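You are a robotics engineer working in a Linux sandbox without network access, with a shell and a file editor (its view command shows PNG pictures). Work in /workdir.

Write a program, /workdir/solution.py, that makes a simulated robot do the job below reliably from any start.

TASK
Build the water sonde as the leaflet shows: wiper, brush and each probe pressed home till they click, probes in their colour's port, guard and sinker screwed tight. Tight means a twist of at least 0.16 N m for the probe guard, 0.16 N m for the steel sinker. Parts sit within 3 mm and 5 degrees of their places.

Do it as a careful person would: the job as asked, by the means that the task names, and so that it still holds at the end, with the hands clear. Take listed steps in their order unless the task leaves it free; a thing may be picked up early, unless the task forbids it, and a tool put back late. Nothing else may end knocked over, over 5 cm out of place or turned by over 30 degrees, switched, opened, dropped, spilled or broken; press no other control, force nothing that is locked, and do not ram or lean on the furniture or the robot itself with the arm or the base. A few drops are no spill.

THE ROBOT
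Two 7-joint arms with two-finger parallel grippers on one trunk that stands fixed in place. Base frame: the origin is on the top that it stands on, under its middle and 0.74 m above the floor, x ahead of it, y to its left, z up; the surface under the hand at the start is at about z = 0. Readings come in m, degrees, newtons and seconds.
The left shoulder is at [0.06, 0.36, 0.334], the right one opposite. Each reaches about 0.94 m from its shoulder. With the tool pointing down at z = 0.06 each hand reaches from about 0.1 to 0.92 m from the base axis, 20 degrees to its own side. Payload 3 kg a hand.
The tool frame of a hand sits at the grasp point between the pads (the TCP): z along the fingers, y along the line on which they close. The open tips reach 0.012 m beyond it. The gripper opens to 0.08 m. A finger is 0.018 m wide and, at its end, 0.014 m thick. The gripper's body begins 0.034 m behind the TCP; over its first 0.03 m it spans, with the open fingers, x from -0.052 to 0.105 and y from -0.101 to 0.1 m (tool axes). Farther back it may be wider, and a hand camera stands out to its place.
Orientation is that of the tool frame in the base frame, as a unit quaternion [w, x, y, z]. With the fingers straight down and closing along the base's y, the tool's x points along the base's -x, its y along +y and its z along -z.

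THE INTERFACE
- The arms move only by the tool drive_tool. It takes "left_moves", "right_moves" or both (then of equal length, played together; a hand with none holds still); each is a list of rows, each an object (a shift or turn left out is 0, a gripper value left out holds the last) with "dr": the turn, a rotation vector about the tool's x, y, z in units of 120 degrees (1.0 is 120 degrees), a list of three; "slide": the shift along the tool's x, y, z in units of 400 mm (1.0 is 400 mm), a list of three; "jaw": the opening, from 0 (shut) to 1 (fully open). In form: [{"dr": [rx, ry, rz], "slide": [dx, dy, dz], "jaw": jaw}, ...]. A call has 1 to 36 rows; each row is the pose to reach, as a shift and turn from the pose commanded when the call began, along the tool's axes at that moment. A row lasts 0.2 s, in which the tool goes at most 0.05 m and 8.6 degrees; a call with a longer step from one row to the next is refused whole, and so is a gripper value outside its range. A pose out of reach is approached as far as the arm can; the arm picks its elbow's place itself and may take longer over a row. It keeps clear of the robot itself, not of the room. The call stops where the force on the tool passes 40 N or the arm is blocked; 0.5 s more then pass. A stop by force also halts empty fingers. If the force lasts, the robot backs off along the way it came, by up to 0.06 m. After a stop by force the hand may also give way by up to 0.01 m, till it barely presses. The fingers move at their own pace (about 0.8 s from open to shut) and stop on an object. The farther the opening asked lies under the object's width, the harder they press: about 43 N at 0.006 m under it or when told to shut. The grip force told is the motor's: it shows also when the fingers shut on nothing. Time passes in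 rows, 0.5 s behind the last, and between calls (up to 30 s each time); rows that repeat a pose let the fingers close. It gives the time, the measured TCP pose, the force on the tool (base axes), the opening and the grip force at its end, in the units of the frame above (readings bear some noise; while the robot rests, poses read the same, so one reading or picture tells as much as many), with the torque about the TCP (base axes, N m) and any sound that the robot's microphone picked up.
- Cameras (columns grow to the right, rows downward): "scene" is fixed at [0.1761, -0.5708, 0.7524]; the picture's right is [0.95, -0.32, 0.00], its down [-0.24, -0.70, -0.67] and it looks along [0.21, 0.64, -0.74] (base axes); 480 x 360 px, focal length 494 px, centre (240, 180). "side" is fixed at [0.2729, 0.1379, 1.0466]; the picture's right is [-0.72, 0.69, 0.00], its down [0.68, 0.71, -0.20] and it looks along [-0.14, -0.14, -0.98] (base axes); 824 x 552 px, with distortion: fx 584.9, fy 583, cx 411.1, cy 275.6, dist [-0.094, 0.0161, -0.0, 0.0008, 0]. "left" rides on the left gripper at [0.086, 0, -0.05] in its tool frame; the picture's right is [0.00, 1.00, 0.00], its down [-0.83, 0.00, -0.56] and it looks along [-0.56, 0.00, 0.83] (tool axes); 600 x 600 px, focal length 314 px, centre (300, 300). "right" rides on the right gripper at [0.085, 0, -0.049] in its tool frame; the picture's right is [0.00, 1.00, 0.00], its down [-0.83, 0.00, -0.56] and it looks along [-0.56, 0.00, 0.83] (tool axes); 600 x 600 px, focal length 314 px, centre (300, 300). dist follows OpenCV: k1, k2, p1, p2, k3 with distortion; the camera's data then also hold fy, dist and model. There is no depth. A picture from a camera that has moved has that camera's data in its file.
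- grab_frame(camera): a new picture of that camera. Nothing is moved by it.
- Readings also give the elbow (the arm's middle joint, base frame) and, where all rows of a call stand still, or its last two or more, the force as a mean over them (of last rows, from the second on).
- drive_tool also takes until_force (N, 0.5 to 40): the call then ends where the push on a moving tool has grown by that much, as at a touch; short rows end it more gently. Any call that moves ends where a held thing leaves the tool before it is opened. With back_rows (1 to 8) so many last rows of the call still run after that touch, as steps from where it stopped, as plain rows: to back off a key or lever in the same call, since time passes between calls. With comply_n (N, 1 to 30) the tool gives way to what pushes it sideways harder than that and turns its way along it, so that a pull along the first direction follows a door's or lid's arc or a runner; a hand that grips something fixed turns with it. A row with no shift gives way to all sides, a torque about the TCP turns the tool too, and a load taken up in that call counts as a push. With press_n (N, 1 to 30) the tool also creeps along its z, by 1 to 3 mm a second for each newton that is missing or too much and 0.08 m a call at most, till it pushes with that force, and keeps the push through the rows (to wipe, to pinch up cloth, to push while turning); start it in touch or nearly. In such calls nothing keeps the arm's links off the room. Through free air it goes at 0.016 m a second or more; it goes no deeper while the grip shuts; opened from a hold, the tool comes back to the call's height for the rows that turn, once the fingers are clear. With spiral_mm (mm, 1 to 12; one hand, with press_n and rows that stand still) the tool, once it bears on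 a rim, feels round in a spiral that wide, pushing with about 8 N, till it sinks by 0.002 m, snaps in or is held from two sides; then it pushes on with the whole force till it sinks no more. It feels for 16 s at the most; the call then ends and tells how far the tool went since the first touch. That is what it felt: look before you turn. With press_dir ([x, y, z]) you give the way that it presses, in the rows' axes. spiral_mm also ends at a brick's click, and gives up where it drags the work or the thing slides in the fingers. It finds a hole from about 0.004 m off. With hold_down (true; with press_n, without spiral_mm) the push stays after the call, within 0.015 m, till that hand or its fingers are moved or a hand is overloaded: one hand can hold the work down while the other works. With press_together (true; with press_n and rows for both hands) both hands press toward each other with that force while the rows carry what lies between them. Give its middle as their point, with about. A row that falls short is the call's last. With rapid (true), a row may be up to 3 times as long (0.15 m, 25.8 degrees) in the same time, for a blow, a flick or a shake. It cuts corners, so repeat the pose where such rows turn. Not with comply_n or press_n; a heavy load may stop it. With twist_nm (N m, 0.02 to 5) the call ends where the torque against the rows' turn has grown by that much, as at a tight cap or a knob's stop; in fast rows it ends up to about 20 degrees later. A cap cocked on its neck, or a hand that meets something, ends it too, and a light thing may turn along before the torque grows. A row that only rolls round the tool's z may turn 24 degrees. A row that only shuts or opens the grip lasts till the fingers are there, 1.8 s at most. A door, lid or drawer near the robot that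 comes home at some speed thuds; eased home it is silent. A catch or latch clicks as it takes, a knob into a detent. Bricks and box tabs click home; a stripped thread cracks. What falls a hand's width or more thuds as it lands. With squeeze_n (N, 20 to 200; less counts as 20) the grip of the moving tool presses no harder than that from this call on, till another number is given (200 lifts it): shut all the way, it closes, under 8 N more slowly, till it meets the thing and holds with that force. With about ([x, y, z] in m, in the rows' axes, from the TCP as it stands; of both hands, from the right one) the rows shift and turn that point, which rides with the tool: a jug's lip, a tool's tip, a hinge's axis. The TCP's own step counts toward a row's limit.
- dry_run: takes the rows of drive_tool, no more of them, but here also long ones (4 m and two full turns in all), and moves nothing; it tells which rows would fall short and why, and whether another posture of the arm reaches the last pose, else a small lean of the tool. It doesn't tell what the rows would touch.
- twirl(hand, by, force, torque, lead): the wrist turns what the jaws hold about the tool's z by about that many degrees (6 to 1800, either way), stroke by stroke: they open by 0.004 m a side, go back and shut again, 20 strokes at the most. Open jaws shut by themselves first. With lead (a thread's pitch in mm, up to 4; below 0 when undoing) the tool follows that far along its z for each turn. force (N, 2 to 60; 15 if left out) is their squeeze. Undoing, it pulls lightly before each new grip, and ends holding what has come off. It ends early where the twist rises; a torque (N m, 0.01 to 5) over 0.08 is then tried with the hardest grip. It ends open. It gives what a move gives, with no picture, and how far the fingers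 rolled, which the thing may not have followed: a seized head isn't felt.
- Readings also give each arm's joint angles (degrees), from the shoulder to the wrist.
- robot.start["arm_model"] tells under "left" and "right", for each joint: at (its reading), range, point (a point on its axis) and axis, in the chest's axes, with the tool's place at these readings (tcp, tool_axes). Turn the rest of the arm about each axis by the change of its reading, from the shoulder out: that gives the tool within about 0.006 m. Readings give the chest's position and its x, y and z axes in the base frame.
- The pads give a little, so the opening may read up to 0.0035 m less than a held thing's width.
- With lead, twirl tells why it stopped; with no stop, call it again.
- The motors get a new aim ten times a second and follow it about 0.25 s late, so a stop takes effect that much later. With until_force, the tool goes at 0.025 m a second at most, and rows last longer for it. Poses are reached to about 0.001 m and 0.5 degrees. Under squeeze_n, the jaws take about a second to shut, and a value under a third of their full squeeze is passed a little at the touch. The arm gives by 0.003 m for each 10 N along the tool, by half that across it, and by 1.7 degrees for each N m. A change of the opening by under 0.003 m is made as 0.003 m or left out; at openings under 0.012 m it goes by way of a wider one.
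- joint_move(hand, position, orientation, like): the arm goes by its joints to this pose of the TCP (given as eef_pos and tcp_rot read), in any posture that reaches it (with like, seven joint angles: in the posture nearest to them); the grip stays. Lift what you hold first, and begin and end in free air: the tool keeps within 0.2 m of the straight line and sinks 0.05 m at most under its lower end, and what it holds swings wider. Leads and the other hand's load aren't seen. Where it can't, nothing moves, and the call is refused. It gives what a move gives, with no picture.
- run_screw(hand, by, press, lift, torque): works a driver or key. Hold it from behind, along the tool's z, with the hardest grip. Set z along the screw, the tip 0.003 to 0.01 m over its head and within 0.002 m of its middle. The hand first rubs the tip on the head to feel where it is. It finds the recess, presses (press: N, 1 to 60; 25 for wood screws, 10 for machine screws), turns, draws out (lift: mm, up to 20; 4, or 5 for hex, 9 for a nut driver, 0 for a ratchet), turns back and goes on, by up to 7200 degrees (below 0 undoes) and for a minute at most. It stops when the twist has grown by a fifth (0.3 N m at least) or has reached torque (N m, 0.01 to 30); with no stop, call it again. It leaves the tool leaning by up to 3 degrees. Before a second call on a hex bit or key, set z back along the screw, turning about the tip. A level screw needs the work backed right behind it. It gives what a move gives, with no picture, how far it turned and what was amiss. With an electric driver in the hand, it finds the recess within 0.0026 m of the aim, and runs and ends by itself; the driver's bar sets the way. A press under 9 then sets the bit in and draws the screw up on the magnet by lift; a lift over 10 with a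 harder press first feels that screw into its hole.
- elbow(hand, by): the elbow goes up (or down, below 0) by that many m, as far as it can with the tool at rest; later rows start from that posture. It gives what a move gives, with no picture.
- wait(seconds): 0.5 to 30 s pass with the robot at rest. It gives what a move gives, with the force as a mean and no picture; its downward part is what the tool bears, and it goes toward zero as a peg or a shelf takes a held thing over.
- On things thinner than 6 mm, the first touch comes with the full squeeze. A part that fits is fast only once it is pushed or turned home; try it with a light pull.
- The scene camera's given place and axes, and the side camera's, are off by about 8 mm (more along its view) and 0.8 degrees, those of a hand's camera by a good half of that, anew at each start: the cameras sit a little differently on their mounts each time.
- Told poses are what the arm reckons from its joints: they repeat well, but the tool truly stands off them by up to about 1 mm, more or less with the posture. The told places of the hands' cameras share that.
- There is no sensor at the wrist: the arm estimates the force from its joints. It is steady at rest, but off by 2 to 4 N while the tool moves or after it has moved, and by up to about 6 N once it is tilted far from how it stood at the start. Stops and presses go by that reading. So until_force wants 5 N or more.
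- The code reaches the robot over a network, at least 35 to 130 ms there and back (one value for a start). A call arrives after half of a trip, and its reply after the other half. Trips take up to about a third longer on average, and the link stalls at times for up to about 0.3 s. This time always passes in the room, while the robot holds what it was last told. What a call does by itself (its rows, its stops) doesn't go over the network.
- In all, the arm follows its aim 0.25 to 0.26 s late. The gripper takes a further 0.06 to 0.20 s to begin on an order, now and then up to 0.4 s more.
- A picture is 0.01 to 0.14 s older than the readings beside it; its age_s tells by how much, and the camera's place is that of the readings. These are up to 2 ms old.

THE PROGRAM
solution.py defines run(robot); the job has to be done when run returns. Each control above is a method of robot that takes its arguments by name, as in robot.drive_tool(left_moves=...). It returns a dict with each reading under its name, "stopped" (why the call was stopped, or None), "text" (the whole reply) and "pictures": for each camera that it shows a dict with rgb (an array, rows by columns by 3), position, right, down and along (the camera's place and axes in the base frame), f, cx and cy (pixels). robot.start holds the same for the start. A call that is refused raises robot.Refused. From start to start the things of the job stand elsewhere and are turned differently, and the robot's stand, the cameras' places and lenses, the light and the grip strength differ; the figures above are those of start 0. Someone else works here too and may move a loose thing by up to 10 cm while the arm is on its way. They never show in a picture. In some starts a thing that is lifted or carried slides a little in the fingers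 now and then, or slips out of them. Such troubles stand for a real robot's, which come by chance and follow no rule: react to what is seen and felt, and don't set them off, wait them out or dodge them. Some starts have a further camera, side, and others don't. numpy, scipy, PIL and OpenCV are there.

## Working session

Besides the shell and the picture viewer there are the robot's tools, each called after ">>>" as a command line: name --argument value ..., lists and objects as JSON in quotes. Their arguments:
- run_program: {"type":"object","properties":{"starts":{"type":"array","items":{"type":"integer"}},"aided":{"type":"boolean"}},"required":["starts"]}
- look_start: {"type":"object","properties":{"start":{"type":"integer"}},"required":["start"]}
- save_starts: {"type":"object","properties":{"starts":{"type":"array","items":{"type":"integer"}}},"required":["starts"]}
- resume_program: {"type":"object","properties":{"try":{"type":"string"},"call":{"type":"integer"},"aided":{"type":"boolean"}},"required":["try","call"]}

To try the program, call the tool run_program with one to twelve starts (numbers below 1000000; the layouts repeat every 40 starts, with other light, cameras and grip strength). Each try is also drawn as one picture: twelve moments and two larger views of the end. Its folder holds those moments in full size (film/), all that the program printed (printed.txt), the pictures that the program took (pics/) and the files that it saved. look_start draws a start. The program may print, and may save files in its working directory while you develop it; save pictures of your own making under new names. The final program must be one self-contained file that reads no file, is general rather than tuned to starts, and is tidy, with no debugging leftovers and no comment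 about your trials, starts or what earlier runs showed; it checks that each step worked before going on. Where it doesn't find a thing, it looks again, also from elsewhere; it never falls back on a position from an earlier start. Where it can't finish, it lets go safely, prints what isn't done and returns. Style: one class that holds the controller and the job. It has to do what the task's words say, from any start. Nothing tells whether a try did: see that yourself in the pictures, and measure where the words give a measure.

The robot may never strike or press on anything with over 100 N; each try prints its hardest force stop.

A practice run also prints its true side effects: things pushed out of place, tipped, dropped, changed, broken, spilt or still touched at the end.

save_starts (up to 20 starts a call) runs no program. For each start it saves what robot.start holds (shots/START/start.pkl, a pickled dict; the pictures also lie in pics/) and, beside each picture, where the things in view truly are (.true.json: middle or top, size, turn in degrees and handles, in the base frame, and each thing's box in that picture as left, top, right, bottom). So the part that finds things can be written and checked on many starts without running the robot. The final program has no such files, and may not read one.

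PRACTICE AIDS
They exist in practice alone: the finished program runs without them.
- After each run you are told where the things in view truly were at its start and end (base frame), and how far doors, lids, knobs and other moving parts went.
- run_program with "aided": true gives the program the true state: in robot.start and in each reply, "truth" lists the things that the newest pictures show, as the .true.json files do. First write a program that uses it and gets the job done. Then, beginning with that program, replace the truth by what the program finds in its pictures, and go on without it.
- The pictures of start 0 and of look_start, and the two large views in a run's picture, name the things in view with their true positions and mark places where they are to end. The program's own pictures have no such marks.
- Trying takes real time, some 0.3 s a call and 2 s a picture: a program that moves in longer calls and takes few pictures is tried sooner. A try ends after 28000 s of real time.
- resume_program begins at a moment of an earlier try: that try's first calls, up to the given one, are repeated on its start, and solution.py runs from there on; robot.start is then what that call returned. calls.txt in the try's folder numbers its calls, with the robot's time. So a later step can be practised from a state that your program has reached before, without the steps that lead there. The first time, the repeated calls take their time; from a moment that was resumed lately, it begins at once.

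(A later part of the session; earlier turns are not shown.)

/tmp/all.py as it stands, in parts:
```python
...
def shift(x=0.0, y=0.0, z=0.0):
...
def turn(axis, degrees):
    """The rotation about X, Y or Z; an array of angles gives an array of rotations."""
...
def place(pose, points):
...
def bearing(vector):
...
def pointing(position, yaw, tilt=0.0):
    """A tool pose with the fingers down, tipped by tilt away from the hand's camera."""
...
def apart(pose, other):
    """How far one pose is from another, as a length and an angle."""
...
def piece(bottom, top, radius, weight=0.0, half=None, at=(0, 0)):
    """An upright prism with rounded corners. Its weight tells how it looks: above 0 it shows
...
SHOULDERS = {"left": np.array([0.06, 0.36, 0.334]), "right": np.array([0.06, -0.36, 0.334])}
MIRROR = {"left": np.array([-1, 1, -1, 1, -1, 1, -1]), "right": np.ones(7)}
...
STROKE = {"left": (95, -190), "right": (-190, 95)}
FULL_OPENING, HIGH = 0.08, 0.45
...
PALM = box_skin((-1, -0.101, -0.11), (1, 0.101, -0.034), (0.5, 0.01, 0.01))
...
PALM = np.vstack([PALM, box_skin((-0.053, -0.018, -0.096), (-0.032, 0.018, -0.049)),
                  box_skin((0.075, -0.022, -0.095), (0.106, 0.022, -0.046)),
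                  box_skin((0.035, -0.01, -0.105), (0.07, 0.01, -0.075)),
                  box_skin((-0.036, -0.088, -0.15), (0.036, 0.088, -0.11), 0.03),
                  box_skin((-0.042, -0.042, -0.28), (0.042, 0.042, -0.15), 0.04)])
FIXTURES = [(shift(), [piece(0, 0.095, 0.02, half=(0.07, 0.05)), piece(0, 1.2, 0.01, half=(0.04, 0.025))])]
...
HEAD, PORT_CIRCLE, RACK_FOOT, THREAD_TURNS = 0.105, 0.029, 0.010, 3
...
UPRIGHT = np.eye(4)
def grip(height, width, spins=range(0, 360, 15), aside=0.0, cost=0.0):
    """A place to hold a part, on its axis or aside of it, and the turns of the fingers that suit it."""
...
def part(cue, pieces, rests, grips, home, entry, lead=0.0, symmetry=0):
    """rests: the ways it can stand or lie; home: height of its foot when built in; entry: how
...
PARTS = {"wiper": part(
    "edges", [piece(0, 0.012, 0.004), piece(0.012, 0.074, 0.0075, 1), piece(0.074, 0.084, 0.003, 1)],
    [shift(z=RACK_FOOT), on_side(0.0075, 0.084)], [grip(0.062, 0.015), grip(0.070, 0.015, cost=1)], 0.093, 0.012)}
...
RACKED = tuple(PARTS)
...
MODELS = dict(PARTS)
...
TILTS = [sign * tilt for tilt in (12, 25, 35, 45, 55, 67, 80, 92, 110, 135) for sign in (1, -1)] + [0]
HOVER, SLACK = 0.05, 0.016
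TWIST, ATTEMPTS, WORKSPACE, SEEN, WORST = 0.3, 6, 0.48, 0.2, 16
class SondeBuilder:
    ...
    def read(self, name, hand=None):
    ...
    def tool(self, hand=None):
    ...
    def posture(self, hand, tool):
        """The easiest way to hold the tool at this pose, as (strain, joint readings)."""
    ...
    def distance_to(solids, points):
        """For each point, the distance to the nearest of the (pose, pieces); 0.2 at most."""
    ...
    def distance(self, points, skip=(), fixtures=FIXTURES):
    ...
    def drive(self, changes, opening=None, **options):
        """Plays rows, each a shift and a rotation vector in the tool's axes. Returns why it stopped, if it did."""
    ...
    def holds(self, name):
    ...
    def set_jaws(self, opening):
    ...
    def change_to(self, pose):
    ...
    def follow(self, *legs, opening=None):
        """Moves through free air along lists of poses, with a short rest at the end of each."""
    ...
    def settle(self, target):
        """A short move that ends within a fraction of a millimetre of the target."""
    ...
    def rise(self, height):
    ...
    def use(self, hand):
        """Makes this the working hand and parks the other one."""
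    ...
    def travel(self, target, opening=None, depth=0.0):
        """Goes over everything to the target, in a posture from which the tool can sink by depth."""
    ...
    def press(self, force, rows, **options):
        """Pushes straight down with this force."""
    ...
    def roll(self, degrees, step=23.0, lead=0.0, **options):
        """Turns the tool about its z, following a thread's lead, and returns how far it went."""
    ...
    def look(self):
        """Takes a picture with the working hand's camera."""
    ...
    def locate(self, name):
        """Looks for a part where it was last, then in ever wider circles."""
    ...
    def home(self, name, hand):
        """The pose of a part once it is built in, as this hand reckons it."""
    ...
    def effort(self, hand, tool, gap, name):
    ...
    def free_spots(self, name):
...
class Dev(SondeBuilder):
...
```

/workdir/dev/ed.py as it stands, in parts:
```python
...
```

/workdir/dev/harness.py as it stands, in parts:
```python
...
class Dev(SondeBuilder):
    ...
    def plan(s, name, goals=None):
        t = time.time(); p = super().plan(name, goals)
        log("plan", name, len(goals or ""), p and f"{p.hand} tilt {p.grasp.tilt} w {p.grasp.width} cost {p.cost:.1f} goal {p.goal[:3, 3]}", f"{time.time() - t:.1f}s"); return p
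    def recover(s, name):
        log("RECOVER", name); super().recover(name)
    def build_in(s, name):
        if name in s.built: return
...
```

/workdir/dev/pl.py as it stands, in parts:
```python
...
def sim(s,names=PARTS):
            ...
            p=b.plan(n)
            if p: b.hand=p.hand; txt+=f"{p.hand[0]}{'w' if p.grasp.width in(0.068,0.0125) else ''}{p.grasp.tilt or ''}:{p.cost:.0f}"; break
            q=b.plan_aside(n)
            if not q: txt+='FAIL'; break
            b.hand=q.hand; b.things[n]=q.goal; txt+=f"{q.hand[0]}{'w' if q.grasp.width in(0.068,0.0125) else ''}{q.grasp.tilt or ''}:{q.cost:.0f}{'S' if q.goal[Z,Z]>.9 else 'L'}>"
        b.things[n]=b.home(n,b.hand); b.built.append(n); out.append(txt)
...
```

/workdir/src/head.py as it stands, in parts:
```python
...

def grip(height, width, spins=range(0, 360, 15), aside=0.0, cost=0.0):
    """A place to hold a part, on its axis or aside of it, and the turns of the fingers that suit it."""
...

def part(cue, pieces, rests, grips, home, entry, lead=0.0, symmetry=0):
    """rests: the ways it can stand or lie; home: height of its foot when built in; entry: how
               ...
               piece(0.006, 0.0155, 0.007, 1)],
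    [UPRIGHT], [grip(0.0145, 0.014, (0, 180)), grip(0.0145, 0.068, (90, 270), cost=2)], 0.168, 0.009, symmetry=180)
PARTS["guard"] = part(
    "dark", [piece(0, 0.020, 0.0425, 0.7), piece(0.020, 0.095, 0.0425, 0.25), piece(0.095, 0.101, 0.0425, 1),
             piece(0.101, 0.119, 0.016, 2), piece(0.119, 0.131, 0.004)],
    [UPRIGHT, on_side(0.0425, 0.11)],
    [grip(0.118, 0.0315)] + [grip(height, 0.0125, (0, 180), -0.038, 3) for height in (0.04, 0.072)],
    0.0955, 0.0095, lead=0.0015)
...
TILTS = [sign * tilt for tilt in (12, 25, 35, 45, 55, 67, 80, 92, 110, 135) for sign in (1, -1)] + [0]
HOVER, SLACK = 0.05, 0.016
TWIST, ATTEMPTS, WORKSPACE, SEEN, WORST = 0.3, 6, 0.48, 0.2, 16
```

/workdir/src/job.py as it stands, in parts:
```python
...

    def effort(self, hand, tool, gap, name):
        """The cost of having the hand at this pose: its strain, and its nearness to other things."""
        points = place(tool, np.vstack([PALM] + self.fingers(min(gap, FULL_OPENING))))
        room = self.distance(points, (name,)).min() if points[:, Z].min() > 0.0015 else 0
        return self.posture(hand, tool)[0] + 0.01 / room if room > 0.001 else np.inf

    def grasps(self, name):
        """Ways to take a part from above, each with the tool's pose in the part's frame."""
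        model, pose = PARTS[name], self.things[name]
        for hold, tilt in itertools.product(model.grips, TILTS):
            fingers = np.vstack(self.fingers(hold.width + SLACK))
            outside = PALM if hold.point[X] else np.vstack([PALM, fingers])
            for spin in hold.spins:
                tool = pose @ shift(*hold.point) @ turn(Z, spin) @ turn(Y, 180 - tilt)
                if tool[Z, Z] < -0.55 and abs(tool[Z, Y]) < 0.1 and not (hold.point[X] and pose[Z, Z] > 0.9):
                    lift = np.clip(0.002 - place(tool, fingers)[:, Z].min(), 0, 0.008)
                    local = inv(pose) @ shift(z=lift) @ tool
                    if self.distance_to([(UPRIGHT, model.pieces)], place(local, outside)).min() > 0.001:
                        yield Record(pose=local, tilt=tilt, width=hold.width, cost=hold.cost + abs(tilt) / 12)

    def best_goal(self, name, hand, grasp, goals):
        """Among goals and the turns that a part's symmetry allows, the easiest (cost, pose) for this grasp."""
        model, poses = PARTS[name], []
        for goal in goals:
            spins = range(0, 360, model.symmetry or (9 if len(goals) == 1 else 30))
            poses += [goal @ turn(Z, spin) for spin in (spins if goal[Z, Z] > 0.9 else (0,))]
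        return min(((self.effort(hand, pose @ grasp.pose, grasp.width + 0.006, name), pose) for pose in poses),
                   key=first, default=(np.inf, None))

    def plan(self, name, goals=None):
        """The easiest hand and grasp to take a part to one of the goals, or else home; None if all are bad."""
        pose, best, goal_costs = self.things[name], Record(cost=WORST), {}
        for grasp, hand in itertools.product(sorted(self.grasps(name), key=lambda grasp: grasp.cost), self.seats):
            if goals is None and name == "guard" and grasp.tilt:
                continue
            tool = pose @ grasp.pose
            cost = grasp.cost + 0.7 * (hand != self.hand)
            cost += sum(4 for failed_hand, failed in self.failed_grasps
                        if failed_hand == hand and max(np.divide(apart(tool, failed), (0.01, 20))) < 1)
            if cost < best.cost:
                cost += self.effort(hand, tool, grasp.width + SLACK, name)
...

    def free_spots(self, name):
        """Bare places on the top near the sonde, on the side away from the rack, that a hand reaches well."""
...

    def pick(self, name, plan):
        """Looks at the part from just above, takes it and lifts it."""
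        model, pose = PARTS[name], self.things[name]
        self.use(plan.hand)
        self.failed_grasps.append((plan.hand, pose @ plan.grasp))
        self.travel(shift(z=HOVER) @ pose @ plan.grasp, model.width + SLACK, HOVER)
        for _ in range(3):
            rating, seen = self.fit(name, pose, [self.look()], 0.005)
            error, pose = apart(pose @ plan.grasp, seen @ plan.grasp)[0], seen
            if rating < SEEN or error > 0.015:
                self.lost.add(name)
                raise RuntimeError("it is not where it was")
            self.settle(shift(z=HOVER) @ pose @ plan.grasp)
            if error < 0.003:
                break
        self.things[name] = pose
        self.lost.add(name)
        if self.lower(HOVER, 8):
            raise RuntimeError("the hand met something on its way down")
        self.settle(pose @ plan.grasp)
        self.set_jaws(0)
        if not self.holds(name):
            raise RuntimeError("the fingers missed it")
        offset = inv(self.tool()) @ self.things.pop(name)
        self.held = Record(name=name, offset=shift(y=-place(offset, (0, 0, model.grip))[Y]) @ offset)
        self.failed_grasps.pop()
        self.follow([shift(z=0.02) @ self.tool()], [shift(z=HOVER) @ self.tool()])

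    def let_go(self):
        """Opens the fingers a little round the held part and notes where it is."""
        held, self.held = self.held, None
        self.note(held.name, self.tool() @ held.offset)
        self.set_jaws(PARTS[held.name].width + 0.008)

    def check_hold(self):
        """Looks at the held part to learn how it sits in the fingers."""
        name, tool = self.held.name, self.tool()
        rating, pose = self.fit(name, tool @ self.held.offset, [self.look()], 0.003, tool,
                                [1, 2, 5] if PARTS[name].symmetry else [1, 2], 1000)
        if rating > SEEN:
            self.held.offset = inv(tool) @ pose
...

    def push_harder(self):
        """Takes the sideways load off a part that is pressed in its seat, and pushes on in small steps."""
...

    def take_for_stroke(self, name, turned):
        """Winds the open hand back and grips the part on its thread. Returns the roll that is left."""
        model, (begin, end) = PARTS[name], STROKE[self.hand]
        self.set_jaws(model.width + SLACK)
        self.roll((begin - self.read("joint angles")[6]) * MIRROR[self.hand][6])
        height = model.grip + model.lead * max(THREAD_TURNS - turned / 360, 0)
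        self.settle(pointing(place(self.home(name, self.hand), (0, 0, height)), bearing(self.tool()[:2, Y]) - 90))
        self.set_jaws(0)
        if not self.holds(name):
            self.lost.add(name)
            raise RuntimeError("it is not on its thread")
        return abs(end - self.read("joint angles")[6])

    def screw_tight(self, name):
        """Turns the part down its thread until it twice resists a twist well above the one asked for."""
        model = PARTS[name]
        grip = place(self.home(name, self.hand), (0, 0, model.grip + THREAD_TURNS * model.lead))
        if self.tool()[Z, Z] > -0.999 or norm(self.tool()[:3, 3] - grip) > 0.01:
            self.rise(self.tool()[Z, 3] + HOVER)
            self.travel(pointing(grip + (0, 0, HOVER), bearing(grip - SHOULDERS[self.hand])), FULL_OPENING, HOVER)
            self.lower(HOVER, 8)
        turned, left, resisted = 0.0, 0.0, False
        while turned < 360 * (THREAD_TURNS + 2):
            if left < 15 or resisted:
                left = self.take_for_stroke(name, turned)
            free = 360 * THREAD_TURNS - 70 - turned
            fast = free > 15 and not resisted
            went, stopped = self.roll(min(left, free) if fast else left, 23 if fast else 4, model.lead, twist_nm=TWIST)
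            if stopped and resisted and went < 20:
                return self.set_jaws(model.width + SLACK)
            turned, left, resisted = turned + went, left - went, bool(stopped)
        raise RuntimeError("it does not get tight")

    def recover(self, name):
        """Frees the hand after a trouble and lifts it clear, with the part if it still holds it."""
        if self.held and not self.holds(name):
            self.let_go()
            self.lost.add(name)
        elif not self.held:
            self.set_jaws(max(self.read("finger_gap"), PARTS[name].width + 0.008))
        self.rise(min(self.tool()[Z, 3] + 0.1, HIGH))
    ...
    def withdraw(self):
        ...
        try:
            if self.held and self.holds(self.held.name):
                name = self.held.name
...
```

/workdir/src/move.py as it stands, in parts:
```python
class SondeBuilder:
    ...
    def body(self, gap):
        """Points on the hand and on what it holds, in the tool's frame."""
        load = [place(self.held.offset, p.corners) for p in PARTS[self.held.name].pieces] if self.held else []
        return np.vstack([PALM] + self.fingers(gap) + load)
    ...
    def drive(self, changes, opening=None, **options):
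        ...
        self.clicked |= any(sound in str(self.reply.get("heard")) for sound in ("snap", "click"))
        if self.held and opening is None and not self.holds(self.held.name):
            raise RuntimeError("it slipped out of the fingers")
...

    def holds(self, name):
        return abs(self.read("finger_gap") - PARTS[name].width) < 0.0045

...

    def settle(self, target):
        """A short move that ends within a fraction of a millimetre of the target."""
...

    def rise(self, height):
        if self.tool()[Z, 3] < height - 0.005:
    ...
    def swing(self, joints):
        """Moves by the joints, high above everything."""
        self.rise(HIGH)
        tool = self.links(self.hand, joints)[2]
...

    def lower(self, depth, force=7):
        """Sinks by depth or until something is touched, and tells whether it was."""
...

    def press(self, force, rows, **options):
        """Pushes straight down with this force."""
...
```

View /tmp/g.png

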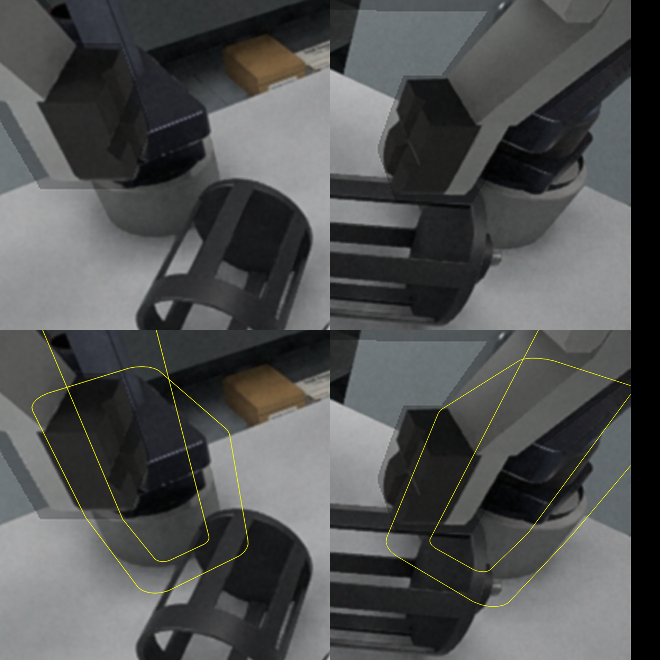

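```bash
cd /workdir && cat > dev/e1.py <<'EOF'
def SCRIPT(b):
    b.travel(pointing((0.17,0,0.30),0,-5),0.08); b.look()
    b.travel(pointing((0.2,-0.02,0.2),0,-20),0.08); b.look()
    b.travel(pointing((0.17,-0.15,0.2),-50,-15),0.08); b.look()
    b.use('left')
    b.travel(pointing((0.17,0.15,0.2),50,-15),0.08); b.look()
    b.travel(pointing((0.1,0.15,0.22),90,-5),0.08); b.look()
    b.travel(pointing((0.3,0.2,0.25),-30,-25),0.08); b.look()
EOF
./rs.sh /tmp/st48.pkl dev/e1.py
```

```text
1210 solution.py
```

>>> resume_program --try "017_start48" --call 36 --aided true

```text
start 48: the program ran to its end; ended at 89 s after 6 calls; force stops 0; side effects: none; picture: runs/020_start48/film.png
truly, at the start (base frame, m): wiper motor middle [0.199, 0.227, 0.052], turned -120.0 degrees; acidity probe middle [0.268, 0.245, 0.047], turned -120.0 degrees; conductivity probe middle [0.249, 0.314, 0.047], turned -120.0 degrees; oxygen probe middle [0.243, 0.202, 0.047], turned -120.0 degrees; turbidity probe middle [0.224, 0.27, 0.047], turned -120.0 degrees; nitrate probe middle [0.292, 0.289, 0.047], turned -120.0 degrees; wiper brush middle [0.327, -0.224, 0.008], turned -29.0 degrees; probe guard middle [0.144, -0.006, 0.043], turned -147.0 degrees; steel sinker middle [0.493, -0.222, 0.011], turned -131.0 degrees; leaflet middle [0.541, 0.048, 0.133], turned -88.0 degrees; bleed knob middle [0.39, 0.46, 0.01], turned -90.0 degrees; extraction cartridge middle [0.295, 0.441, 0.047], turned -90.0 degrees; vacuum gauge middle [0.4, 0.55, 0.017], turned -90.0 degrees; extraction cartridge middle [0.295, 0.487, 0.047], turned -90.0 degrees; extraction cartridge middle [0.295, 0.533, 0.047], turned -90.0 degrees
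truly, at the end (base frame, m): wiper motor middle [0.199, 0.227, 0.052], turned -120.0 degrees; acidity probe middle [0.268, 0.245, 0.047], turned -120.0 degrees; conductivity probe middle [0.249, 0.314, 0.047], turned -120.0 degrees; oxygen probe middle [0.243, 0.202, 0.047], turned -120.0 degrees; turbidity probe middle [0.224, 0.27, 0.047], turned -120.0 degrees; nitrate probe middle [0.292, 0.289, 0.047], turned -120.0 degrees; wiper brush middle [0.327, -0.224, 0.008], turned -29.0 degrees; probe guard middle [0.144, -0.006, 0.043], turned -147.0 degrees; steel sinker middle [0.493, -0.222, 0.011], turned -131.0 degrees; probe block middle [0.246, 0.258, 0.011], turned -120.0 degrees; leaflet middle [0.541, 0.048, 0.133], turned -88.0 degrees; leaflet middle [0.604, 0.74, 0.133], turned -90.0 degrees
Traceback (most recent call last):
  File "solution.py", line 1207, in run
    try: SCRIPT(b) if SCRIPT else b.work()
         ~~~~~~^^^
  File "solution.py", line 1214, in SCRIPT
    b.travel(pointing((0.17,-0.15,0.2),-50,-15),0.08); b.look()
    ~~~~~~~~^^^^^^^^^^^^^^^^^^^^^^^^^^^^^^^^^^^^^^^^^
  File "solution.py", line 388, in travel
    raise RuntimeError("a pose is out of reach")
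RuntimeError: a pose is out of reach

time 89.2
```

```bash
cd /workdir && cat > dev/e1.py <<'EOF'
def SCRIPT(b):
    for h,p in (('right',pointing((0.17,0,0.30),0,-5)),('right',pointing((0.2,-0.02,0.2),0,-20)),('right',pointing((0.17,0.13,0.22),50,-15)),('right',pointing((0.33,-0.2,0.25),30,-35)),
                ('left',pointing((0.17,-0.13,0.22),-50,-15)),('left',pointing((0.1,-0.12,0.3),-70,-5)),('left',pointing((0.33,0.2,0.25),-30,-35))):
        try: b.use(h); b.travel(p,0.08); b.look()
        except RuntimeError as e: print(h,p[:3,3],e)
EOF
./rs.sh /tmp/st48.pkl dev/e1.py
```

```text
1210 solution.py
```

>>> resume_program --try "017_start48" --call 36 --aided true

```text
start 48: the program ran to its end; ended at 115 s after 19 calls; force stops 0; side effects: none; picture: runs/021_start48/film.png
truly, at the start (base frame, m): wiper motor middle [0.199, 0.227, 0.052], turned -120.0 degrees; acidity probe middle [0.268, 0.245, 0.047], turned -120.0 degrees; conductivity probe middle [0.249, 0.314, 0.047], turned -120.0 degrees; oxygen probe middle [0.243, 0.202, 0.047], turned -120.0 degrees; turbidity probe middle [0.224, 0.27, 0.047], turned -120.0 degrees; nitrate probe middle [0.292, 0.289, 0.047], turned -120.0 degrees; wiper brush middle [0.327, -0.224, 0.008], turned -29.0 degrees; probe guard middle [0.144, -0.006, 0.043], turned -147.0 degrees; steel sinker middle [0.493, -0.222, 0.011], turned -131.0 degrees; leaflet middle [0.541, 0.048, 0.133], turned -88.0 degrees; bleed knob middle [0.39, 0.46, 0.01], turned -90.0 degrees; extraction cartridge middle [0.295, 0.441, 0.047], turned -90.0 degrees; vacuum gauge middle [0.4, 0.55, 0.017], turned -90.0 degrees; extraction cartridge middle [0.295, 0.487, 0.047], turned -90.0 degrees;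 extraction cartridge middle [0.295, 0.533, 0.047], turned -90.0 degrees
truly, at the end (base frame, m): wiper motor middle [0.199, 0.227, 0.052], turned -120.0 degrees; acidity probe middle [0.268, 0.245, 0.047], turned -120.0 degrees; conductivity probe middle [0.249, 0.314, 0.047], turned -120.0 degrees; oxygen probe middle [0.243, 0.202, 0.047], turned -120.0 degrees; turbidity probe middle [0.224, 0.27, 0.047], turned -120.0 degrees; nitrate probe middle [0.292, 0.289, 0.047], turned -120.0 degrees; wiper brush middle [0.327, -0.224, 0.008], turned -29.0 degrees; probe guard middle [0.144, -0.006, 0.043], turned -147.0 degrees; steel sinker middle [0.493, -0.222, 0.011], turned -131.0 degrees; probe block middle [0.246, 0.258, 0.011], turned -120.0 degrees; leaflet middle [0.541, 0.048, 0.133], turned -88.0 degrees; extraction cartridge middle [0.295, 0.441, 0.047], turned -90.0 degrees; flow valve middle [0.245, 0.441, 0.025], turned -90.0 degrees; extraction cartridge middle [0.295, 0.487, 0.047], turned -90.0 degrees; bleed knob middle [0.39, 0.46, 0.01], turned -90.0 degrees; flow valve middle [0.245, 0.487, 0.025], turned -90.0 degrees
time 115.1
```

```bash
cd /workdir/dev && cat > t5.py <<'EOF'
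from fake import *
ims=[]
b,V=allviews('021_start48'); b.__dict__.update(pickle.load(open('/tmp/st48.pkl','rb')))
MODELS['f0']=Record(pieces=FIXTURES[0][1]); MODELS['f1']=Record(pieces=FIXTURES[1][1])
for p in FIXTURES[0][1]: p.corners[:,2]=p.corners[:,2].clip(0,0.2)
for p in FIXTURES[1][1]: p.corners[:,2]=p.corners[:,2].clip(0,0.14)
for v in V:
    v.clear[:]=True; c=np.array([0.0,0,0.08])
    if norm(v.tool[:2,3])>0.35: c=SHOULDERS[v.hand]*(1,1,0.3)
    v.rgb=255*(v.rgb/255)**0.6; v.light=v.light*0+170
    ims.append(crop(b,v,draw(b,v,[('f0',shift()),('f1',FIXTURES[1][0]),('f1',FIXTURES[2][0])],2),c,0.17,450))
while len(ims)%4: ims.append(ims[0]*0)
cv2.imwrite('/tmp/g.png',np.vstack([np.hstack(ims[k:k+4]) for k in range(0,len(ims),4)]))
EOF
python t5.py
```

```text
Traceback (most recent call last):
  File "/workdir/dev/t5.py", line 3, in <module>
    b,V=allviews('021_start48'); b.__dict__.update(pickle.load(open('/tmp/st48.pkl','rb')))
        ~~~~~~~~^^^^^^^^^^^^^^^
  File "/workdir/dev/fake.py", line 32, in allviews
    rec=records(run); b=b or Dev(Record(start=decode(rec[0][2]),Refused=Refused,truth={},n=0)); last=rec[0][2]; V=[]
                             ~~~^^^^^^^^^^^^^^^^^^^^^^^^^^^^^^^^^^^^^^^^^^^^^^^^^^^^^^^^^^^^^^
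  File "/tmp/all.py", line 197, in __init__
    self.mounts = {hand: inv(self.tool(hand)) @ self.told_camera(robot.start["pictures"][hand])
                                                                 ~~~~~~~~~~~~~~~~~~~~~~~^^^^^^
KeyError: 'left'
```

View /tmp/g.png

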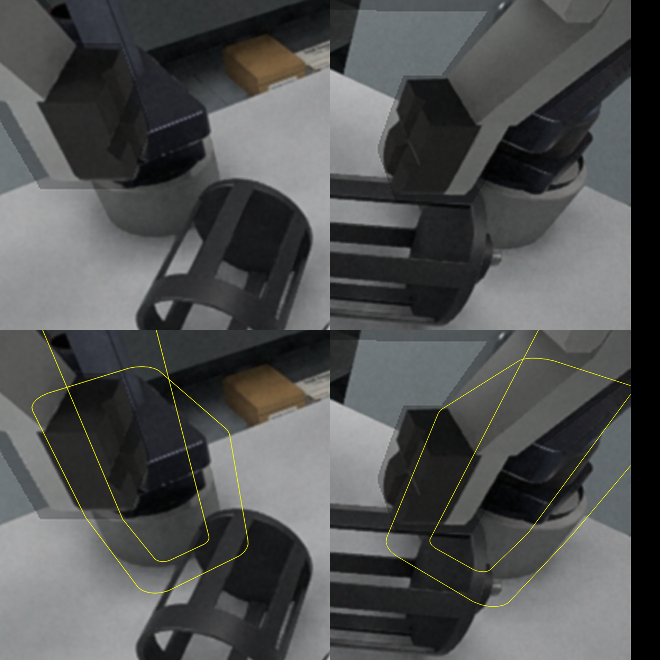

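```bash
cd /workdir/dev && python - <<'EOF'
s=open('t5.py').read().replace("b,V=allviews('021_start48'); b.__dict__.update(pickle.load(open('/tmp/st48.pkl','rb')))","b,V=allviews('021_start48',restored('/tmp/st48.pkl'))"); open('t5.py','w').write(s)
open('fake.py','a').write('''def restored(path):
    b=Dev.__new__(Dev); b.__dict__.update(pickle.load(open(path,'rb')),robot=Record(truth={},n=0)); return b
''')
EOF
python t5.py
```

```text
(no output)
```

View /tmp/g.png

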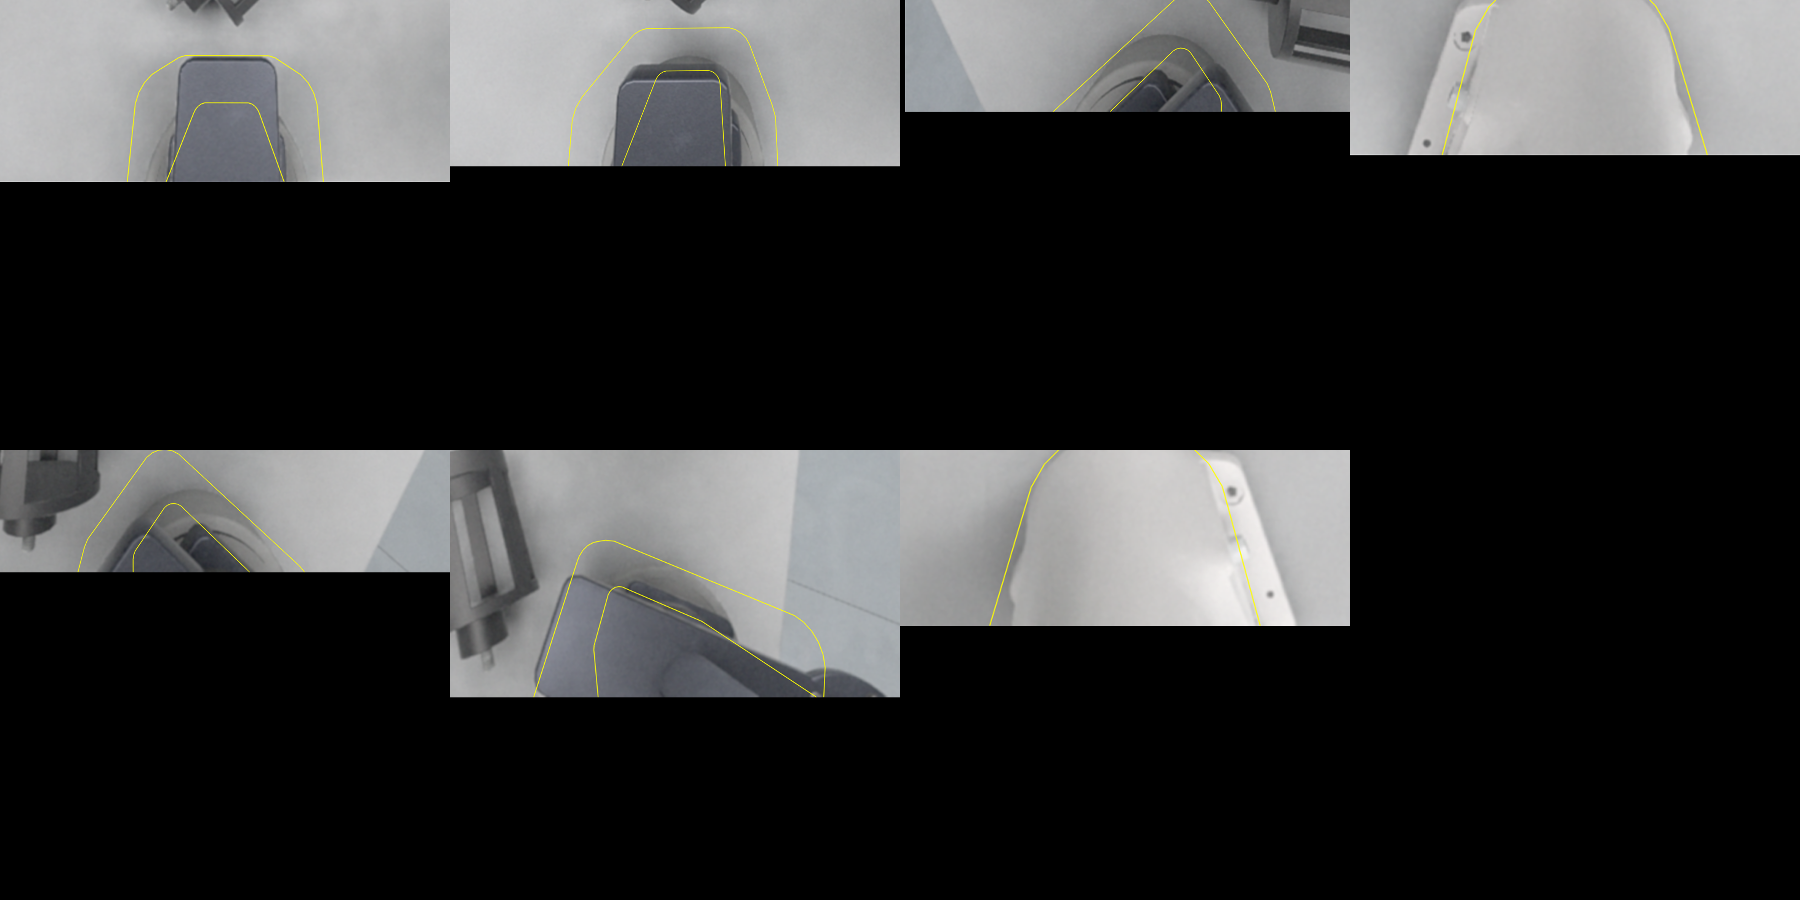

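```bash
cd /workdir/dev && cat > /tmp/e.py <<'EOF'
from ed import *
between('head','FIXTURES = [(shift()','# The job.','''FIXTURES = [(shift(), [piece(0, 0.05, 0.048), piece(0.04, 0.1, 0.005, half=(0.07, 0.028)),
                       piece(0, 1.2, 0.01, half=(0.035, 0.025))])]
FIXTURES += [(shift(*shoulder[:2]), [piece(0, 0.42, 0.075), piece(0, 0.02, 0.02, half=(0.09, 0.095), at=(-0.06, 0))])
             for shoulder in SHOULDERS.values()]

''')
EOF
PYTHONPATH=. python /tmp/e.py; python t6.py 6 sinker | head -4;  python t6.py 22 brush | head -4
```

```text
0 w0.042 yaw-150 guard 5.1 l3.1 r4.7
0 w0.042 yaw-150 guard 5.1 l2.8 r4.4
0 w0.042 yaw30 guard 1.0 l1.9 r4.7
0 w0.042 yaw30 guard 1.0 l1.6 r4.4
25 w0.068 yaw-163 sonde 1.9 l3.3 r5.7
12 w0.068 yaw-163 sonde 0.6 l2.9 r8.4
35 w0.068 yaw17 sonde 0.0 l2.1 r3.2
35 w0.068 yaw-163 fix 0.0 l2.2 r4.7
```

```bash
cd /workdir/dev && cat > /tmp/e.py <<'EOF'
from ed import *
between('head','def grip(','def part(cue','''def grip(height, width, spins=range(0, 360, 15), cost=0.0, aside=0.0, slack=0.016, rough=False):
    """A place to hold a part, on its axis or aside of it, and the turns of the fingers that suit it.
    A rough grip only serves to move the part to a better place."""
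    return Record(point=np.array([aside, 0, height]), width=width, opening=min(width + slack, FULL_OPENING),
                  spins=spins, cost=cost, rough=rough)


''')
sub('head','''    [UPRIGHT], [grip(0.0145, 0.014, (0, 180)), grip(0.0145, 0.068, (90, 270), cost=2)], 0.168, 0.009, symmetry=180)''',
'''    [UPRIGHT],
    [grip(0.0145, 0.014, (0, 180)), grip(0.0145, 0.068, (90, 270), 2)]
    + [grip(0.0145, 0.013, (0, 25, 45, 135, 155, 180, 205, 225, 315, 335), 3, aside, 0.03, True)
       for aside in (-0.022, 0, 0.022)], 0.168, 0.009, symmetry=180)''')
sub('head','grip(height, 0.0125, (0, 180), -0.038, 3)','grip(height, 0.0125, (0, 180), 3, -0.038, rough=True)')
sub('head','HOVER, SLACK = 0.05, 0.016\nTWIST, ATTEMPTS, WORKSPACE, SEEN, WORST = 0.3, 6, 0.48, 0.2, 16','HOVER, TWIST, ATTEMPTS, WORKSPACE, SEEN, WORST = 0.05, 0.3, 6, 0.48, 0.2, 18')
sub('move','not self.holds(self.held.name):','not self.holds(self.held.grip):')
sub('move','''    def holds(self, name):
        return abs(self.read("finger_gap") - PARTS[name].width) < 0.0045''','''    def holds(self, hold):
        return abs(self.read("finger_gap") - hold.width) < 0.0045''')
between('move','    def settle(','    def rise(','')
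between('move','    def lower(','    def press(','''    def reach(self, target, force=7):
        """Moves slowly straight to the target or until something is touched, and tells whether it was."""
        change = self.change_to(target)
        count = min(int(norm(change[:3]) / 0.004) + 1, 36)
        return bool(self.drive(np.linspace(0, change, count + 1)[1:], until_force=force))

    def lower(self, depth, force=7):
        return self.reach(shift(z=-depth) @ self.tool(), force)

''')
between('job','    def effort(','    def free_spots','''    def effort(self, hand, tool, gap, name):
        """The cost of having the hand at this pose: its strain, and its nearness to other things."""
        points = place(tool, np.vstack([PALM] + self.fingers(gap)))
        room = self.distance(points, (name,)).min() if points[:, Z].min() > 0.0015 else 0
        return self.posture(hand, tool)[0] + 0.012 / room if room > 0.001 else np.inf

    def grasps(self, name):
        """Ways to take a part from above, each with the tool's pose in the part's frame."""
        model, pose = PARTS[name], self.things[name]
        for hold, tilt in itertools.product(model.grips, TILTS):
            fingers, by_bar = np.vstack(self.fingers(hold.opening)), name == "guard" and hold.rough
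            outside = PALM if by_bar else np.vstack([PALM, fingers])
            for spin in hold.spins:
                tool = pose @ shift(*hold.point) @ turn(Z, spin) @ turn(Y, 180 - tilt)
                if tool[Z, Z] < -0.55 and abs(tool[Z, Y]) < 0.1 and not (by_bar and pose[Z, Z] > 0.9):
                    lift = np.clip(0.002 - place(tool, fingers)[:, Z].min(), 0, 0.008)
                    local = inv(pose) @ shift(z=lift) @ tool
                    if self.distance_to([(UPRIGHT, model.pieces)], place(local, outside)).min() > 0.001:
                        yield Record(pose=local, tilt=tilt, grip=hold, cost=hold.cost + abs(tilt) / 12)

    def best_goal(self, name, hand, grasp, goals):
        """Among goals and the turns that a part's symmetry allows, the easiest (cost, pose) for this grasp."""
        model, poses = PARTS[name], []
        for goal in goals:
            spins = range(0, 360, 30 if len(goals) > 1 else model.symmetry or 9)
            poses += [goal @ turn(Z, spin) for spin in (spins if goal[Z, Z] > 0.9 else (0,))]
        return min(((self.effort(hand, pose @ grasp.pose, grasp.grip.width + 0.006, name), pose) for pose in poses),
                   key=first, default=(np.inf, None))

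    def plan(self, name, goals=None):
        """The easiest hand and grasp to take a part to one of the goals, or else home; None if all are bad."""
        pose, best, goal_costs = self.things[name], Record(cost=WORST), {}
        for grasp, hand in itertools.product(sorted(self.grasps(name), key=lambda grasp: grasp.cost), self.seats):
            if goals is None and (grasp.grip.rough or name == "guard" and grasp.tilt):
                continue
            tool, kind = pose @ grasp.pose, (hand, id(grasp.grip), grasp.tilt)
            cost = grasp.cost + 0.7 * (hand != self.hand)
            cost += sum(4 for failed_hand, failed in self.failed_grasps
                        if failed_hand == hand and max(np.divide(apart(tool, failed), (0.01, 20))) < 1)
            if cost < best.cost:
                cost += self.effort(hand, tool, grasp.grip.opening, name)
            if cost < best.cost:
                if kind not in goal_costs:
                    goal_costs[kind] = self.best_goal(name, hand, grasp, goals or [self.home(name, hand)])[0]
                if cost + goal_costs[kind] < best.cost:
                    best = Record(cost=cost + goal_costs[kind], hand=hand, grasp=grasp, goals=goals)
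        return best if best.cost < WORST else None

''')
between('job','    def pick(','    def push_harder','''    def pick(self, name, plan):
        """Looks at the part from just above, takes it and lifts it."""
        grasp, pose = plan.grasp, self.things[name]
        self.use(plan.hand)
        self.failed_grasps.append((plan.hand, pose @ grasp.pose))
        for _ in range(3):
            self.travel(shift(z=HOVER) @ pose @ grasp.pose, grasp.grip.opening, HOVER)
            rating, seen = self.fit(name, pose, [self.look()], 0.005)
            error, pose = apart(pose @ grasp.pose, seen @ grasp.pose)[0], seen
            if rating < SEEN or error > 0.015:
                self.lost.add(name)
                raise RuntimeError("it is not where it was")
            if error < 0.003:
                break
        self.things[name] = pose
        self.lost.add(name)
        if any(self.reach(shift(z=height) @ pose @ grasp.pose, 8) for height in (0.03, 0)):
            raise RuntimeError("the hand met something on its way down")
        self.set_jaws(0)
        if not self.holds(grasp.grip):
            raise RuntimeError("the fingers missed it")
        offset = inv(self.tool()) @ self.things.pop(name)
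        offset = shift(y=-place(offset, grasp.grip.point)[Y]) @ offset
        self.held = Record(name=name, pose=inv(offset), grip=grasp.grip)
        self.failed_grasps.pop()
        self.follow([shift(z=0.02) @ self.tool()], [shift(z=HOVER) @ self.tool()])

    def load(self):
        """The pose of the held part."""
        return self.tool() @ inv(self.held.pose)

    def let_go(self):
        """Opens the fingers a little round the held part and notes where it is."""
        self.note(self.held.name, self.load())
        width, self.held = self.held.grip.width, None
        self.set_jaws(width + 0.008)

    def check_hold(self):
        """Looks at the held part to learn how it sits in the fingers."""
        name, tool = self.held.name, self.tool()
        rating, pose = self.fit(name, self.load(), [self.look()], 0.003, tool,
                                [1, 2, 5] if PARTS[name].symmetry else [1, 2], 1000)
        if rating > SEEN:
            self.held.pose = inv(pose) @ tool

    def put_down(self, goals):
        cost, goal = self.best_goal(self.held.name, self.hand, self.held, goals)
        if cost > WORST:
            raise RuntimeError("there is no place to put it down")
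        self.travel(shift(z=HOVER) @ goal @ self.held.pose, depth=HOVER)
        if not self.lower(HOVER + 0.012, 6):
            raise RuntimeError("the top was not felt under it")
        self.press(2, 3)
        self.let_go()
        self.rise(self.tool()[Z, 3] + HOVER)

    def fetch(self, name):
        """Takes a part so that it can be built in, first standing it up or moving it to a better place."""
        for _ in range(4):
            if name in self.lost or name not in RACKED:
                self.locate(name)
            plan = self.plan(name)
            if plan:
                return self.pick(name, plan)
            plan = self.plan_aside(name)
            if not plan:
                break
            self.pick(name, plan)
            self.put_down(plan.goals)
        raise RuntimeError("there is no way to take it")

    def height_over_home(self):
        return self.load()[Z, 3] - PARTS[self.held.name].home

    def offer(self):
        """Carries the held part over its seat and lowers it until it touches."""
        name = self.held.name
        cost, goal = self.best_goal(name, self.hand, self.held, [self.home(name, self.hand)])
        if cost > WORST:
            raise RuntimeError("its seat cannot be reached with this grasp")
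        top = max([HEAD] + [PARTS[other].home + PARTS[other].pieces[-1].top for other in self.built]) - goal[Z, 3]
        self.travel(shift(z=top + 0.025) @ goal @ self.held.pose, depth=top + 0.025)
        self.check_hold()
        self.clicked = False
        for height in sorted({top + 0.008, PARTS[name].entry + 0.008, -0.004}, reverse=True):
            if self.height_over_home() > height + 0.004 and self.reach(shift(z=height) @ goal @ self.held.pose):
                return

''')
sub('move','place(self.held.offset, p.corners)','place(inv(self.held.pose), p.corners)')
between('job','    def take_for_stroke','    def build_in','''    def take_for_stroke(self, name, turned):
        """Winds the open hand back and grips the part on its thread. Returns the roll that is left."""
        model, hold, (begin, end) = PARTS[name], PARTS[name].grips[0], STROKE[self.hand]
        self.set_jaws(hold.opening)
        self.roll((begin - self.read("joint angles")[6]) * MIRROR[self.hand][6])
        point = place(self.home(name, self.hand), hold.point + (0, 0, model.lead * max(THREAD_TURNS - turned / 360, 0)))
        self.follow([pointing(point, bearing(self.tool()[:2, Y]) - 90)])
        self.set_jaws(0)
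        if not self.holds(hold):
            self.lost.add(name)
            raise RuntimeError("it is not on its thread")
        return abs(end - self.read("joint angles")[6])

    def screw_tight(self, name):
        """Turns the part down its thread until it twice resists a twist well above the one asked for."""
        model, hold = PARTS[name], PARTS[name].grips[0]
        point = place(self.home(name, self.hand), hold.point + (0, 0, THREAD_TURNS * model.lead))
        if self.tool()[Z, Z] > -0.999 or norm(self.tool()[:3, 3] - point) > 0.01:
            self.rise(self.tool()[Z, 3] + HOVER)
            self.travel(pointing(point + (0, 0, HOVER), bearing(point - SHOULDERS[self.hand])), FULL_OPENING, HOVER)
            self.lower(HOVER, 8)
        turned, left, resisted = 0.0, 0.0, False
        while turned < 360 * (THREAD_TURNS + 2):
            if left < 15 or resisted:
                left = self.take_for_stroke(name, turned)
            free = 360 * THREAD_TURNS - 70 - turned
            fast = free > 15 and not resisted
            went, stopped = self.roll(min(left, free) if fast else left, 23 if fast else 4, model.lead, twist_nm=TWIST)
            if stopped and resisted and went < 20:
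                return self.set_jaws(hold.opening)
            turned, left, resisted = turned + went, left - went, bool(stopped)
        raise RuntimeError("it does not get tight")

    def recover(self, name):
        """Frees the hand after a trouble and lifts it clear, with the part if it still holds it."""
        if self.held and not self.holds(self.held.grip):
            self.let_go()
            self.lost.add(name)
        elif not self.held and self.read("grasp_force") > 5:
            self.set_jaws(self.read("finger_gap") + 0.012)
        self.rise(min(self.tool()[Z, 3] + 0.1, HIGH))

''')
between('job','            if self.held and self.holds(self.held.name):','            self.rise(HIGH)','''            if self.held and self.holds(self.held.grip):
                self.rise(self.tool()[Z, 3] + HOVER)
                self.put_down(self.free_spots(self.held.name))
''')
s=open('/workdir/dev/pl.py').read().replace('grasp.width in(0.068,0.0125)','grasp.grip.width in(0.068,0.0125,0.013)').replace("b.things[n]=q.goal;","q.goal=b.things[n]=b.best_goal(n,q.hand,q.grasp,q.goals)[1];"); open('/workdir/dev/pl.py','w').write(s)
s=open('/workdir/dev/harness.py').read().replace('p.grasp.width','p.grasp.grip.width').replace(' goal {p.goal[:3, 3]}',''); open('/workdir/dev/harness.py','w').write(s)
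EOF
PYTHONPATH=. python /tmp/e.py; (python pl.py 6 22 > /tmp/a.txt &  python pl.py 29 13 >/tmp/b.txt; wait); cat /tmp/a.txt /tmp/b.txt; cd ..; ./mk.sh dev
```

```text
6 r:2 r:4 r:3 r:2 r:3 r:4 l:5 r35:7S>l:2 l:7 26s
22 r:2 r:2 r:3 r:2 r:2 r:4 lw25:16 r35:6S>l:2 l:2 20s
29 r-12:3 r:5 l:3 r:3 l:3 l:5 FAIL l80:13S>l:2 l:2 31s
13 r:2 r:2 r:3 r:2 r:2 r:4 r:5 lw80:12L>l67:7S>l:1 l12:6 19s
1211 solution.py
```

>>> run_program --starts '[0,48,49]' --aided true

```text
start 0: the program ran to its end; ended at 518 s after 275 calls; force stops 6, the hardest at 50 N; side effects: sn sinker is still touched; picture: runs/022_start0/film.png
truly, at the start (base frame, m): wiper motor middle [0.17, 0.113, 0.052], turned -76.0 degrees; acidity probe middle [0.206, 0.174, 0.047], turned -76.0 degrees; conductivity probe middle [0.146, 0.211, 0.047], turned -76.0 degrees; oxygen probe middle [0.218, 0.125, 0.047], turned -76.0 degrees; turbidity probe middle [0.158, 0.162, 0.047], turned -76.0 degrees; nitrate probe middle [0.195, 0.222, 0.047], turned -76.0 degrees; wiper brush middle [0.186, -0.161, 0.008], turned 125.0 degrees; probe guard middle [0.354, -0.145, 0.043], turned -6.0 degrees; steel sinker middle [0.207, -0.021, 0.011], turned 79.0 degrees; leaflet middle [0.585, -0.033, 0.133], turned -85.0 degrees; bleed knob middle [0.39, 0.46, 0.01], turned -90.0 degrees; vacuum gauge middle [0.4, 0.55, 0.017], turned -90.0 degrees; cartridge block middle [0.27, 0.51, 0.009], turned -90.0 degrees
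truly, at the end (base frame, m): wiper motor middle [0.29, 0.0, 0.135], turned 94.0 degrees; acidity probe middle [0.262, 0.0, 0.13], turned -15.0 degrees; conductivity probe middle [0.281, -0.027, 0.13], turned -159.0 degrees; oxygen probe middle [0.314, -0.017, 0.13], turned 174.0 degrees; turbidity probe middle [0.314, 0.017, 0.13], turned 139.0 degrees; nitrate probe middle [0.281, 0.028, 0.13], turned -76.0 degrees; wiper brush middle [0.291, -0.001, 0.176], turned 90.0 degrees; probe guard middle [0.29, 0.0, 0.161], turned 114.0 degrees; steel sinker middle [0.29, 0.0, 0.229], turned -53.0 degrees; probe block middle [0.182, 0.168, 0.011], turned -76.0 degrees; leaflet middle [0.585, -0.033, 0.133], turned -85.0 degrees
Trouble with the guard: a pose is out of reach
Trouble with the sinker: it did not find its thread
Trouble with the sinker: stopped in row 2 (left hand): the force on the tool passed its limit at 40 N (the readings are from after the stop); the commanded pose is now the measured one
Trouble with the sinker: stopped in row 2 (left hand): the force on the tool passed its limit at 40 N (the readings are from after the stop); the commanded pose is now the measured one
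Trouble with the sinker: stopped in row 2 (left hand): the force on the tool passed its limit at 40 N (the readings are from after the stop); the commanded pose is now the measured one
Trouble with the sinker: stopped in row 2 (left hand): the force on the tool passed its limit at 50 N (the readings are from after the stop); the commanded pose is now the measured one
Trouble with the sinker: stopped in row 2 (left hand): the force on the tool passed its limit at 40 N (the readings are from after the stop); the commanded pose is now the measured one
Stopped (sinker: stopped in row 2 (left hand): the force on the tool passed its limit at 40 N (the readings are from after the stop); the commanded pose is now the measured one). Not built in: sinker
Trouble in withdrawing: it slipped out of the fingers
time 518.4

start 48: the program ran to its end; ended at 527 s after 277 calls; force stops 0; side effects: none; picture: runs/022_start48/film.png
truly, at the start (base frame, m): wiper motor middle [0.199, 0.227, 0.052], turned -120.0 degrees; acidity probe middle [0.268, 0.245, 0.047], turned -120.0 degrees; conductivity probe middle [0.249, 0.314, 0.047], turned -120.0 degrees; oxygen probe middle [0.243, 0.202, 0.047], turned -120.0 degrees; turbidity probe middle [0.224, 0.27, 0.047], turned -120.0 degrees; nitrate probe middle [0.292, 0.289, 0.047], turned -120.0 degrees; wiper brush middle [0.327, -0.224, 0.008], turned -29.0 degrees; probe guard middle [0.144, -0.006, 0.043], turned -147.0 degrees; steel sinker middle [0.493, -0.222, 0.011], turned -131.0 degrees; leaflet middle [0.541, 0.048, 0.133], turned -88.0 degrees; bleed knob middle [0.39, 0.46, 0.01], turned -90.0 degrees; extraction cartridge middle [0.295, 0.441, 0.047], turned -90.0 degrees; vacuum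 gauge middle [0.4, 0.55, 0.017], turned -90.0 degrees; extraction cartridge middle [0.295, 0.487, 0.047], turned -90.0 degrees; extraction cartridge middle [0.295, 0.533, 0.047], turned -90.0 degrees
truly, at the end (base frame, m): wiper motor middle [0.288, -0.001, 0.135], turned -145.0 degrees; acidity probe middle [0.262, 0.0, 0.13], turned 169.0 degrees; conductivity probe middle [0.281, -0.027, 0.13], turned -155.0 degrees; oxygen probe middle [0.314, -0.017, 0.13], turned 160.0 degrees; turbidity probe middle [0.314, 0.017, 0.13], turned 141.0 degrees; nitrate probe middle [0.281, 0.027, 0.13], turned -72.0 degrees; wiper brush middle [0.286, -0.001, 0.176], turned -90.0 degrees; probe guard middle [0.221, -0.171, 0.054], turned 13.0 degrees; steel sinker middle [0.493, -0.222, 0.011], turned -131.0 degrees
Trouble with the brush: it did not click home
Trouble with the guard: it is not where it was
Trouble with the guard: the hand met something on its way down
Trouble with the guard: it is not where it was
Trouble with the guard: the hand met something on its way down
Trouble with the guard: the hand met something on its way down
Trouble with the guard: it is not where it was
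Stopped (guard: it is not where it was). Not built in: guard, sinker
time 526.7

start 49: the program ran to its end; ended at 563 s after 301 calls; force stops 0; side effects: none; picture: runs/022_start49/film.png
truly, at the start (base frame, m): wiper motor middle [0.269, -0.404, 0.052], turned -74.0 degrees; acidity probe middle [0.303, -0.342, 0.047], turned -74.0 degrees; conductivity probe middle [0.241, -0.308, 0.047], turned -74.0 degrees; oxygen probe middle [0.317, -0.39, 0.047], turned -74.0 degrees; turbidity probe middle [0.255, -0.356, 0.047], turned -74.0 degrees; nitrate probe middle [0.289, -0.294, 0.047], turned -74.0 degrees; wiper brush middle [0.383, -0.382, 0.008], turned -70.0 degrees; probe guard middle [0.403, -0.688, 0.043], turned -82.0 degrees; steel sinker middle [0.248, -0.694, 0.011], turned 115.0 degrees; vacuum gauge middle [0.4, 0.0, 0.017], turned -90.0 degrees; leaflet middle [0.604, 0.19, 0.133], turned -90.0 degrees; bleed knob middle [0.39, -0.09, 0.01], turned -90.0 degrees; probe block middle [0.279, -0.349, 0.011], turned -74.0 degrees; leaflet middle [0.604, -0.55, 0.133], turned -90.0 degrees; extraction cartridge middle [0.295, -0.063, 0.047], turned -90.0 degrees; extraction cartridge middle [0.295, -0.017, 0.047], turned -90.0 degrees
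truly, at the end (base frame, m): wiper motor middle [0.29, -0.55, 0.135], turned -110.0 degrees; acidity probe middle [0.262, -0.55, 0.13], turned -104.0 degrees; conductivity probe middle [0.281, -0.578, 0.13], turned 160.0 degrees; oxygen probe middle [0.313, -0.567, 0.13], turned -56.0 degrees; turbidity probe middle [0.314, -0.533, 0.13], turned -47.0 degrees; nitrate probe middle [0.281, -0.522, 0.13], turned 160.0 degrees; wiper brush middle [0.291, -0.549, 0.176], turned -91.0 degrees; probe guard middle [0.29, -0.55, 0.161], turned -59.0 degrees; steel sinker middle [0.29, -0.55, 0.225], turned 176.0 degrees
Trouble with the guard: the fingers missed it
The sonde is built.
time 563.0
```

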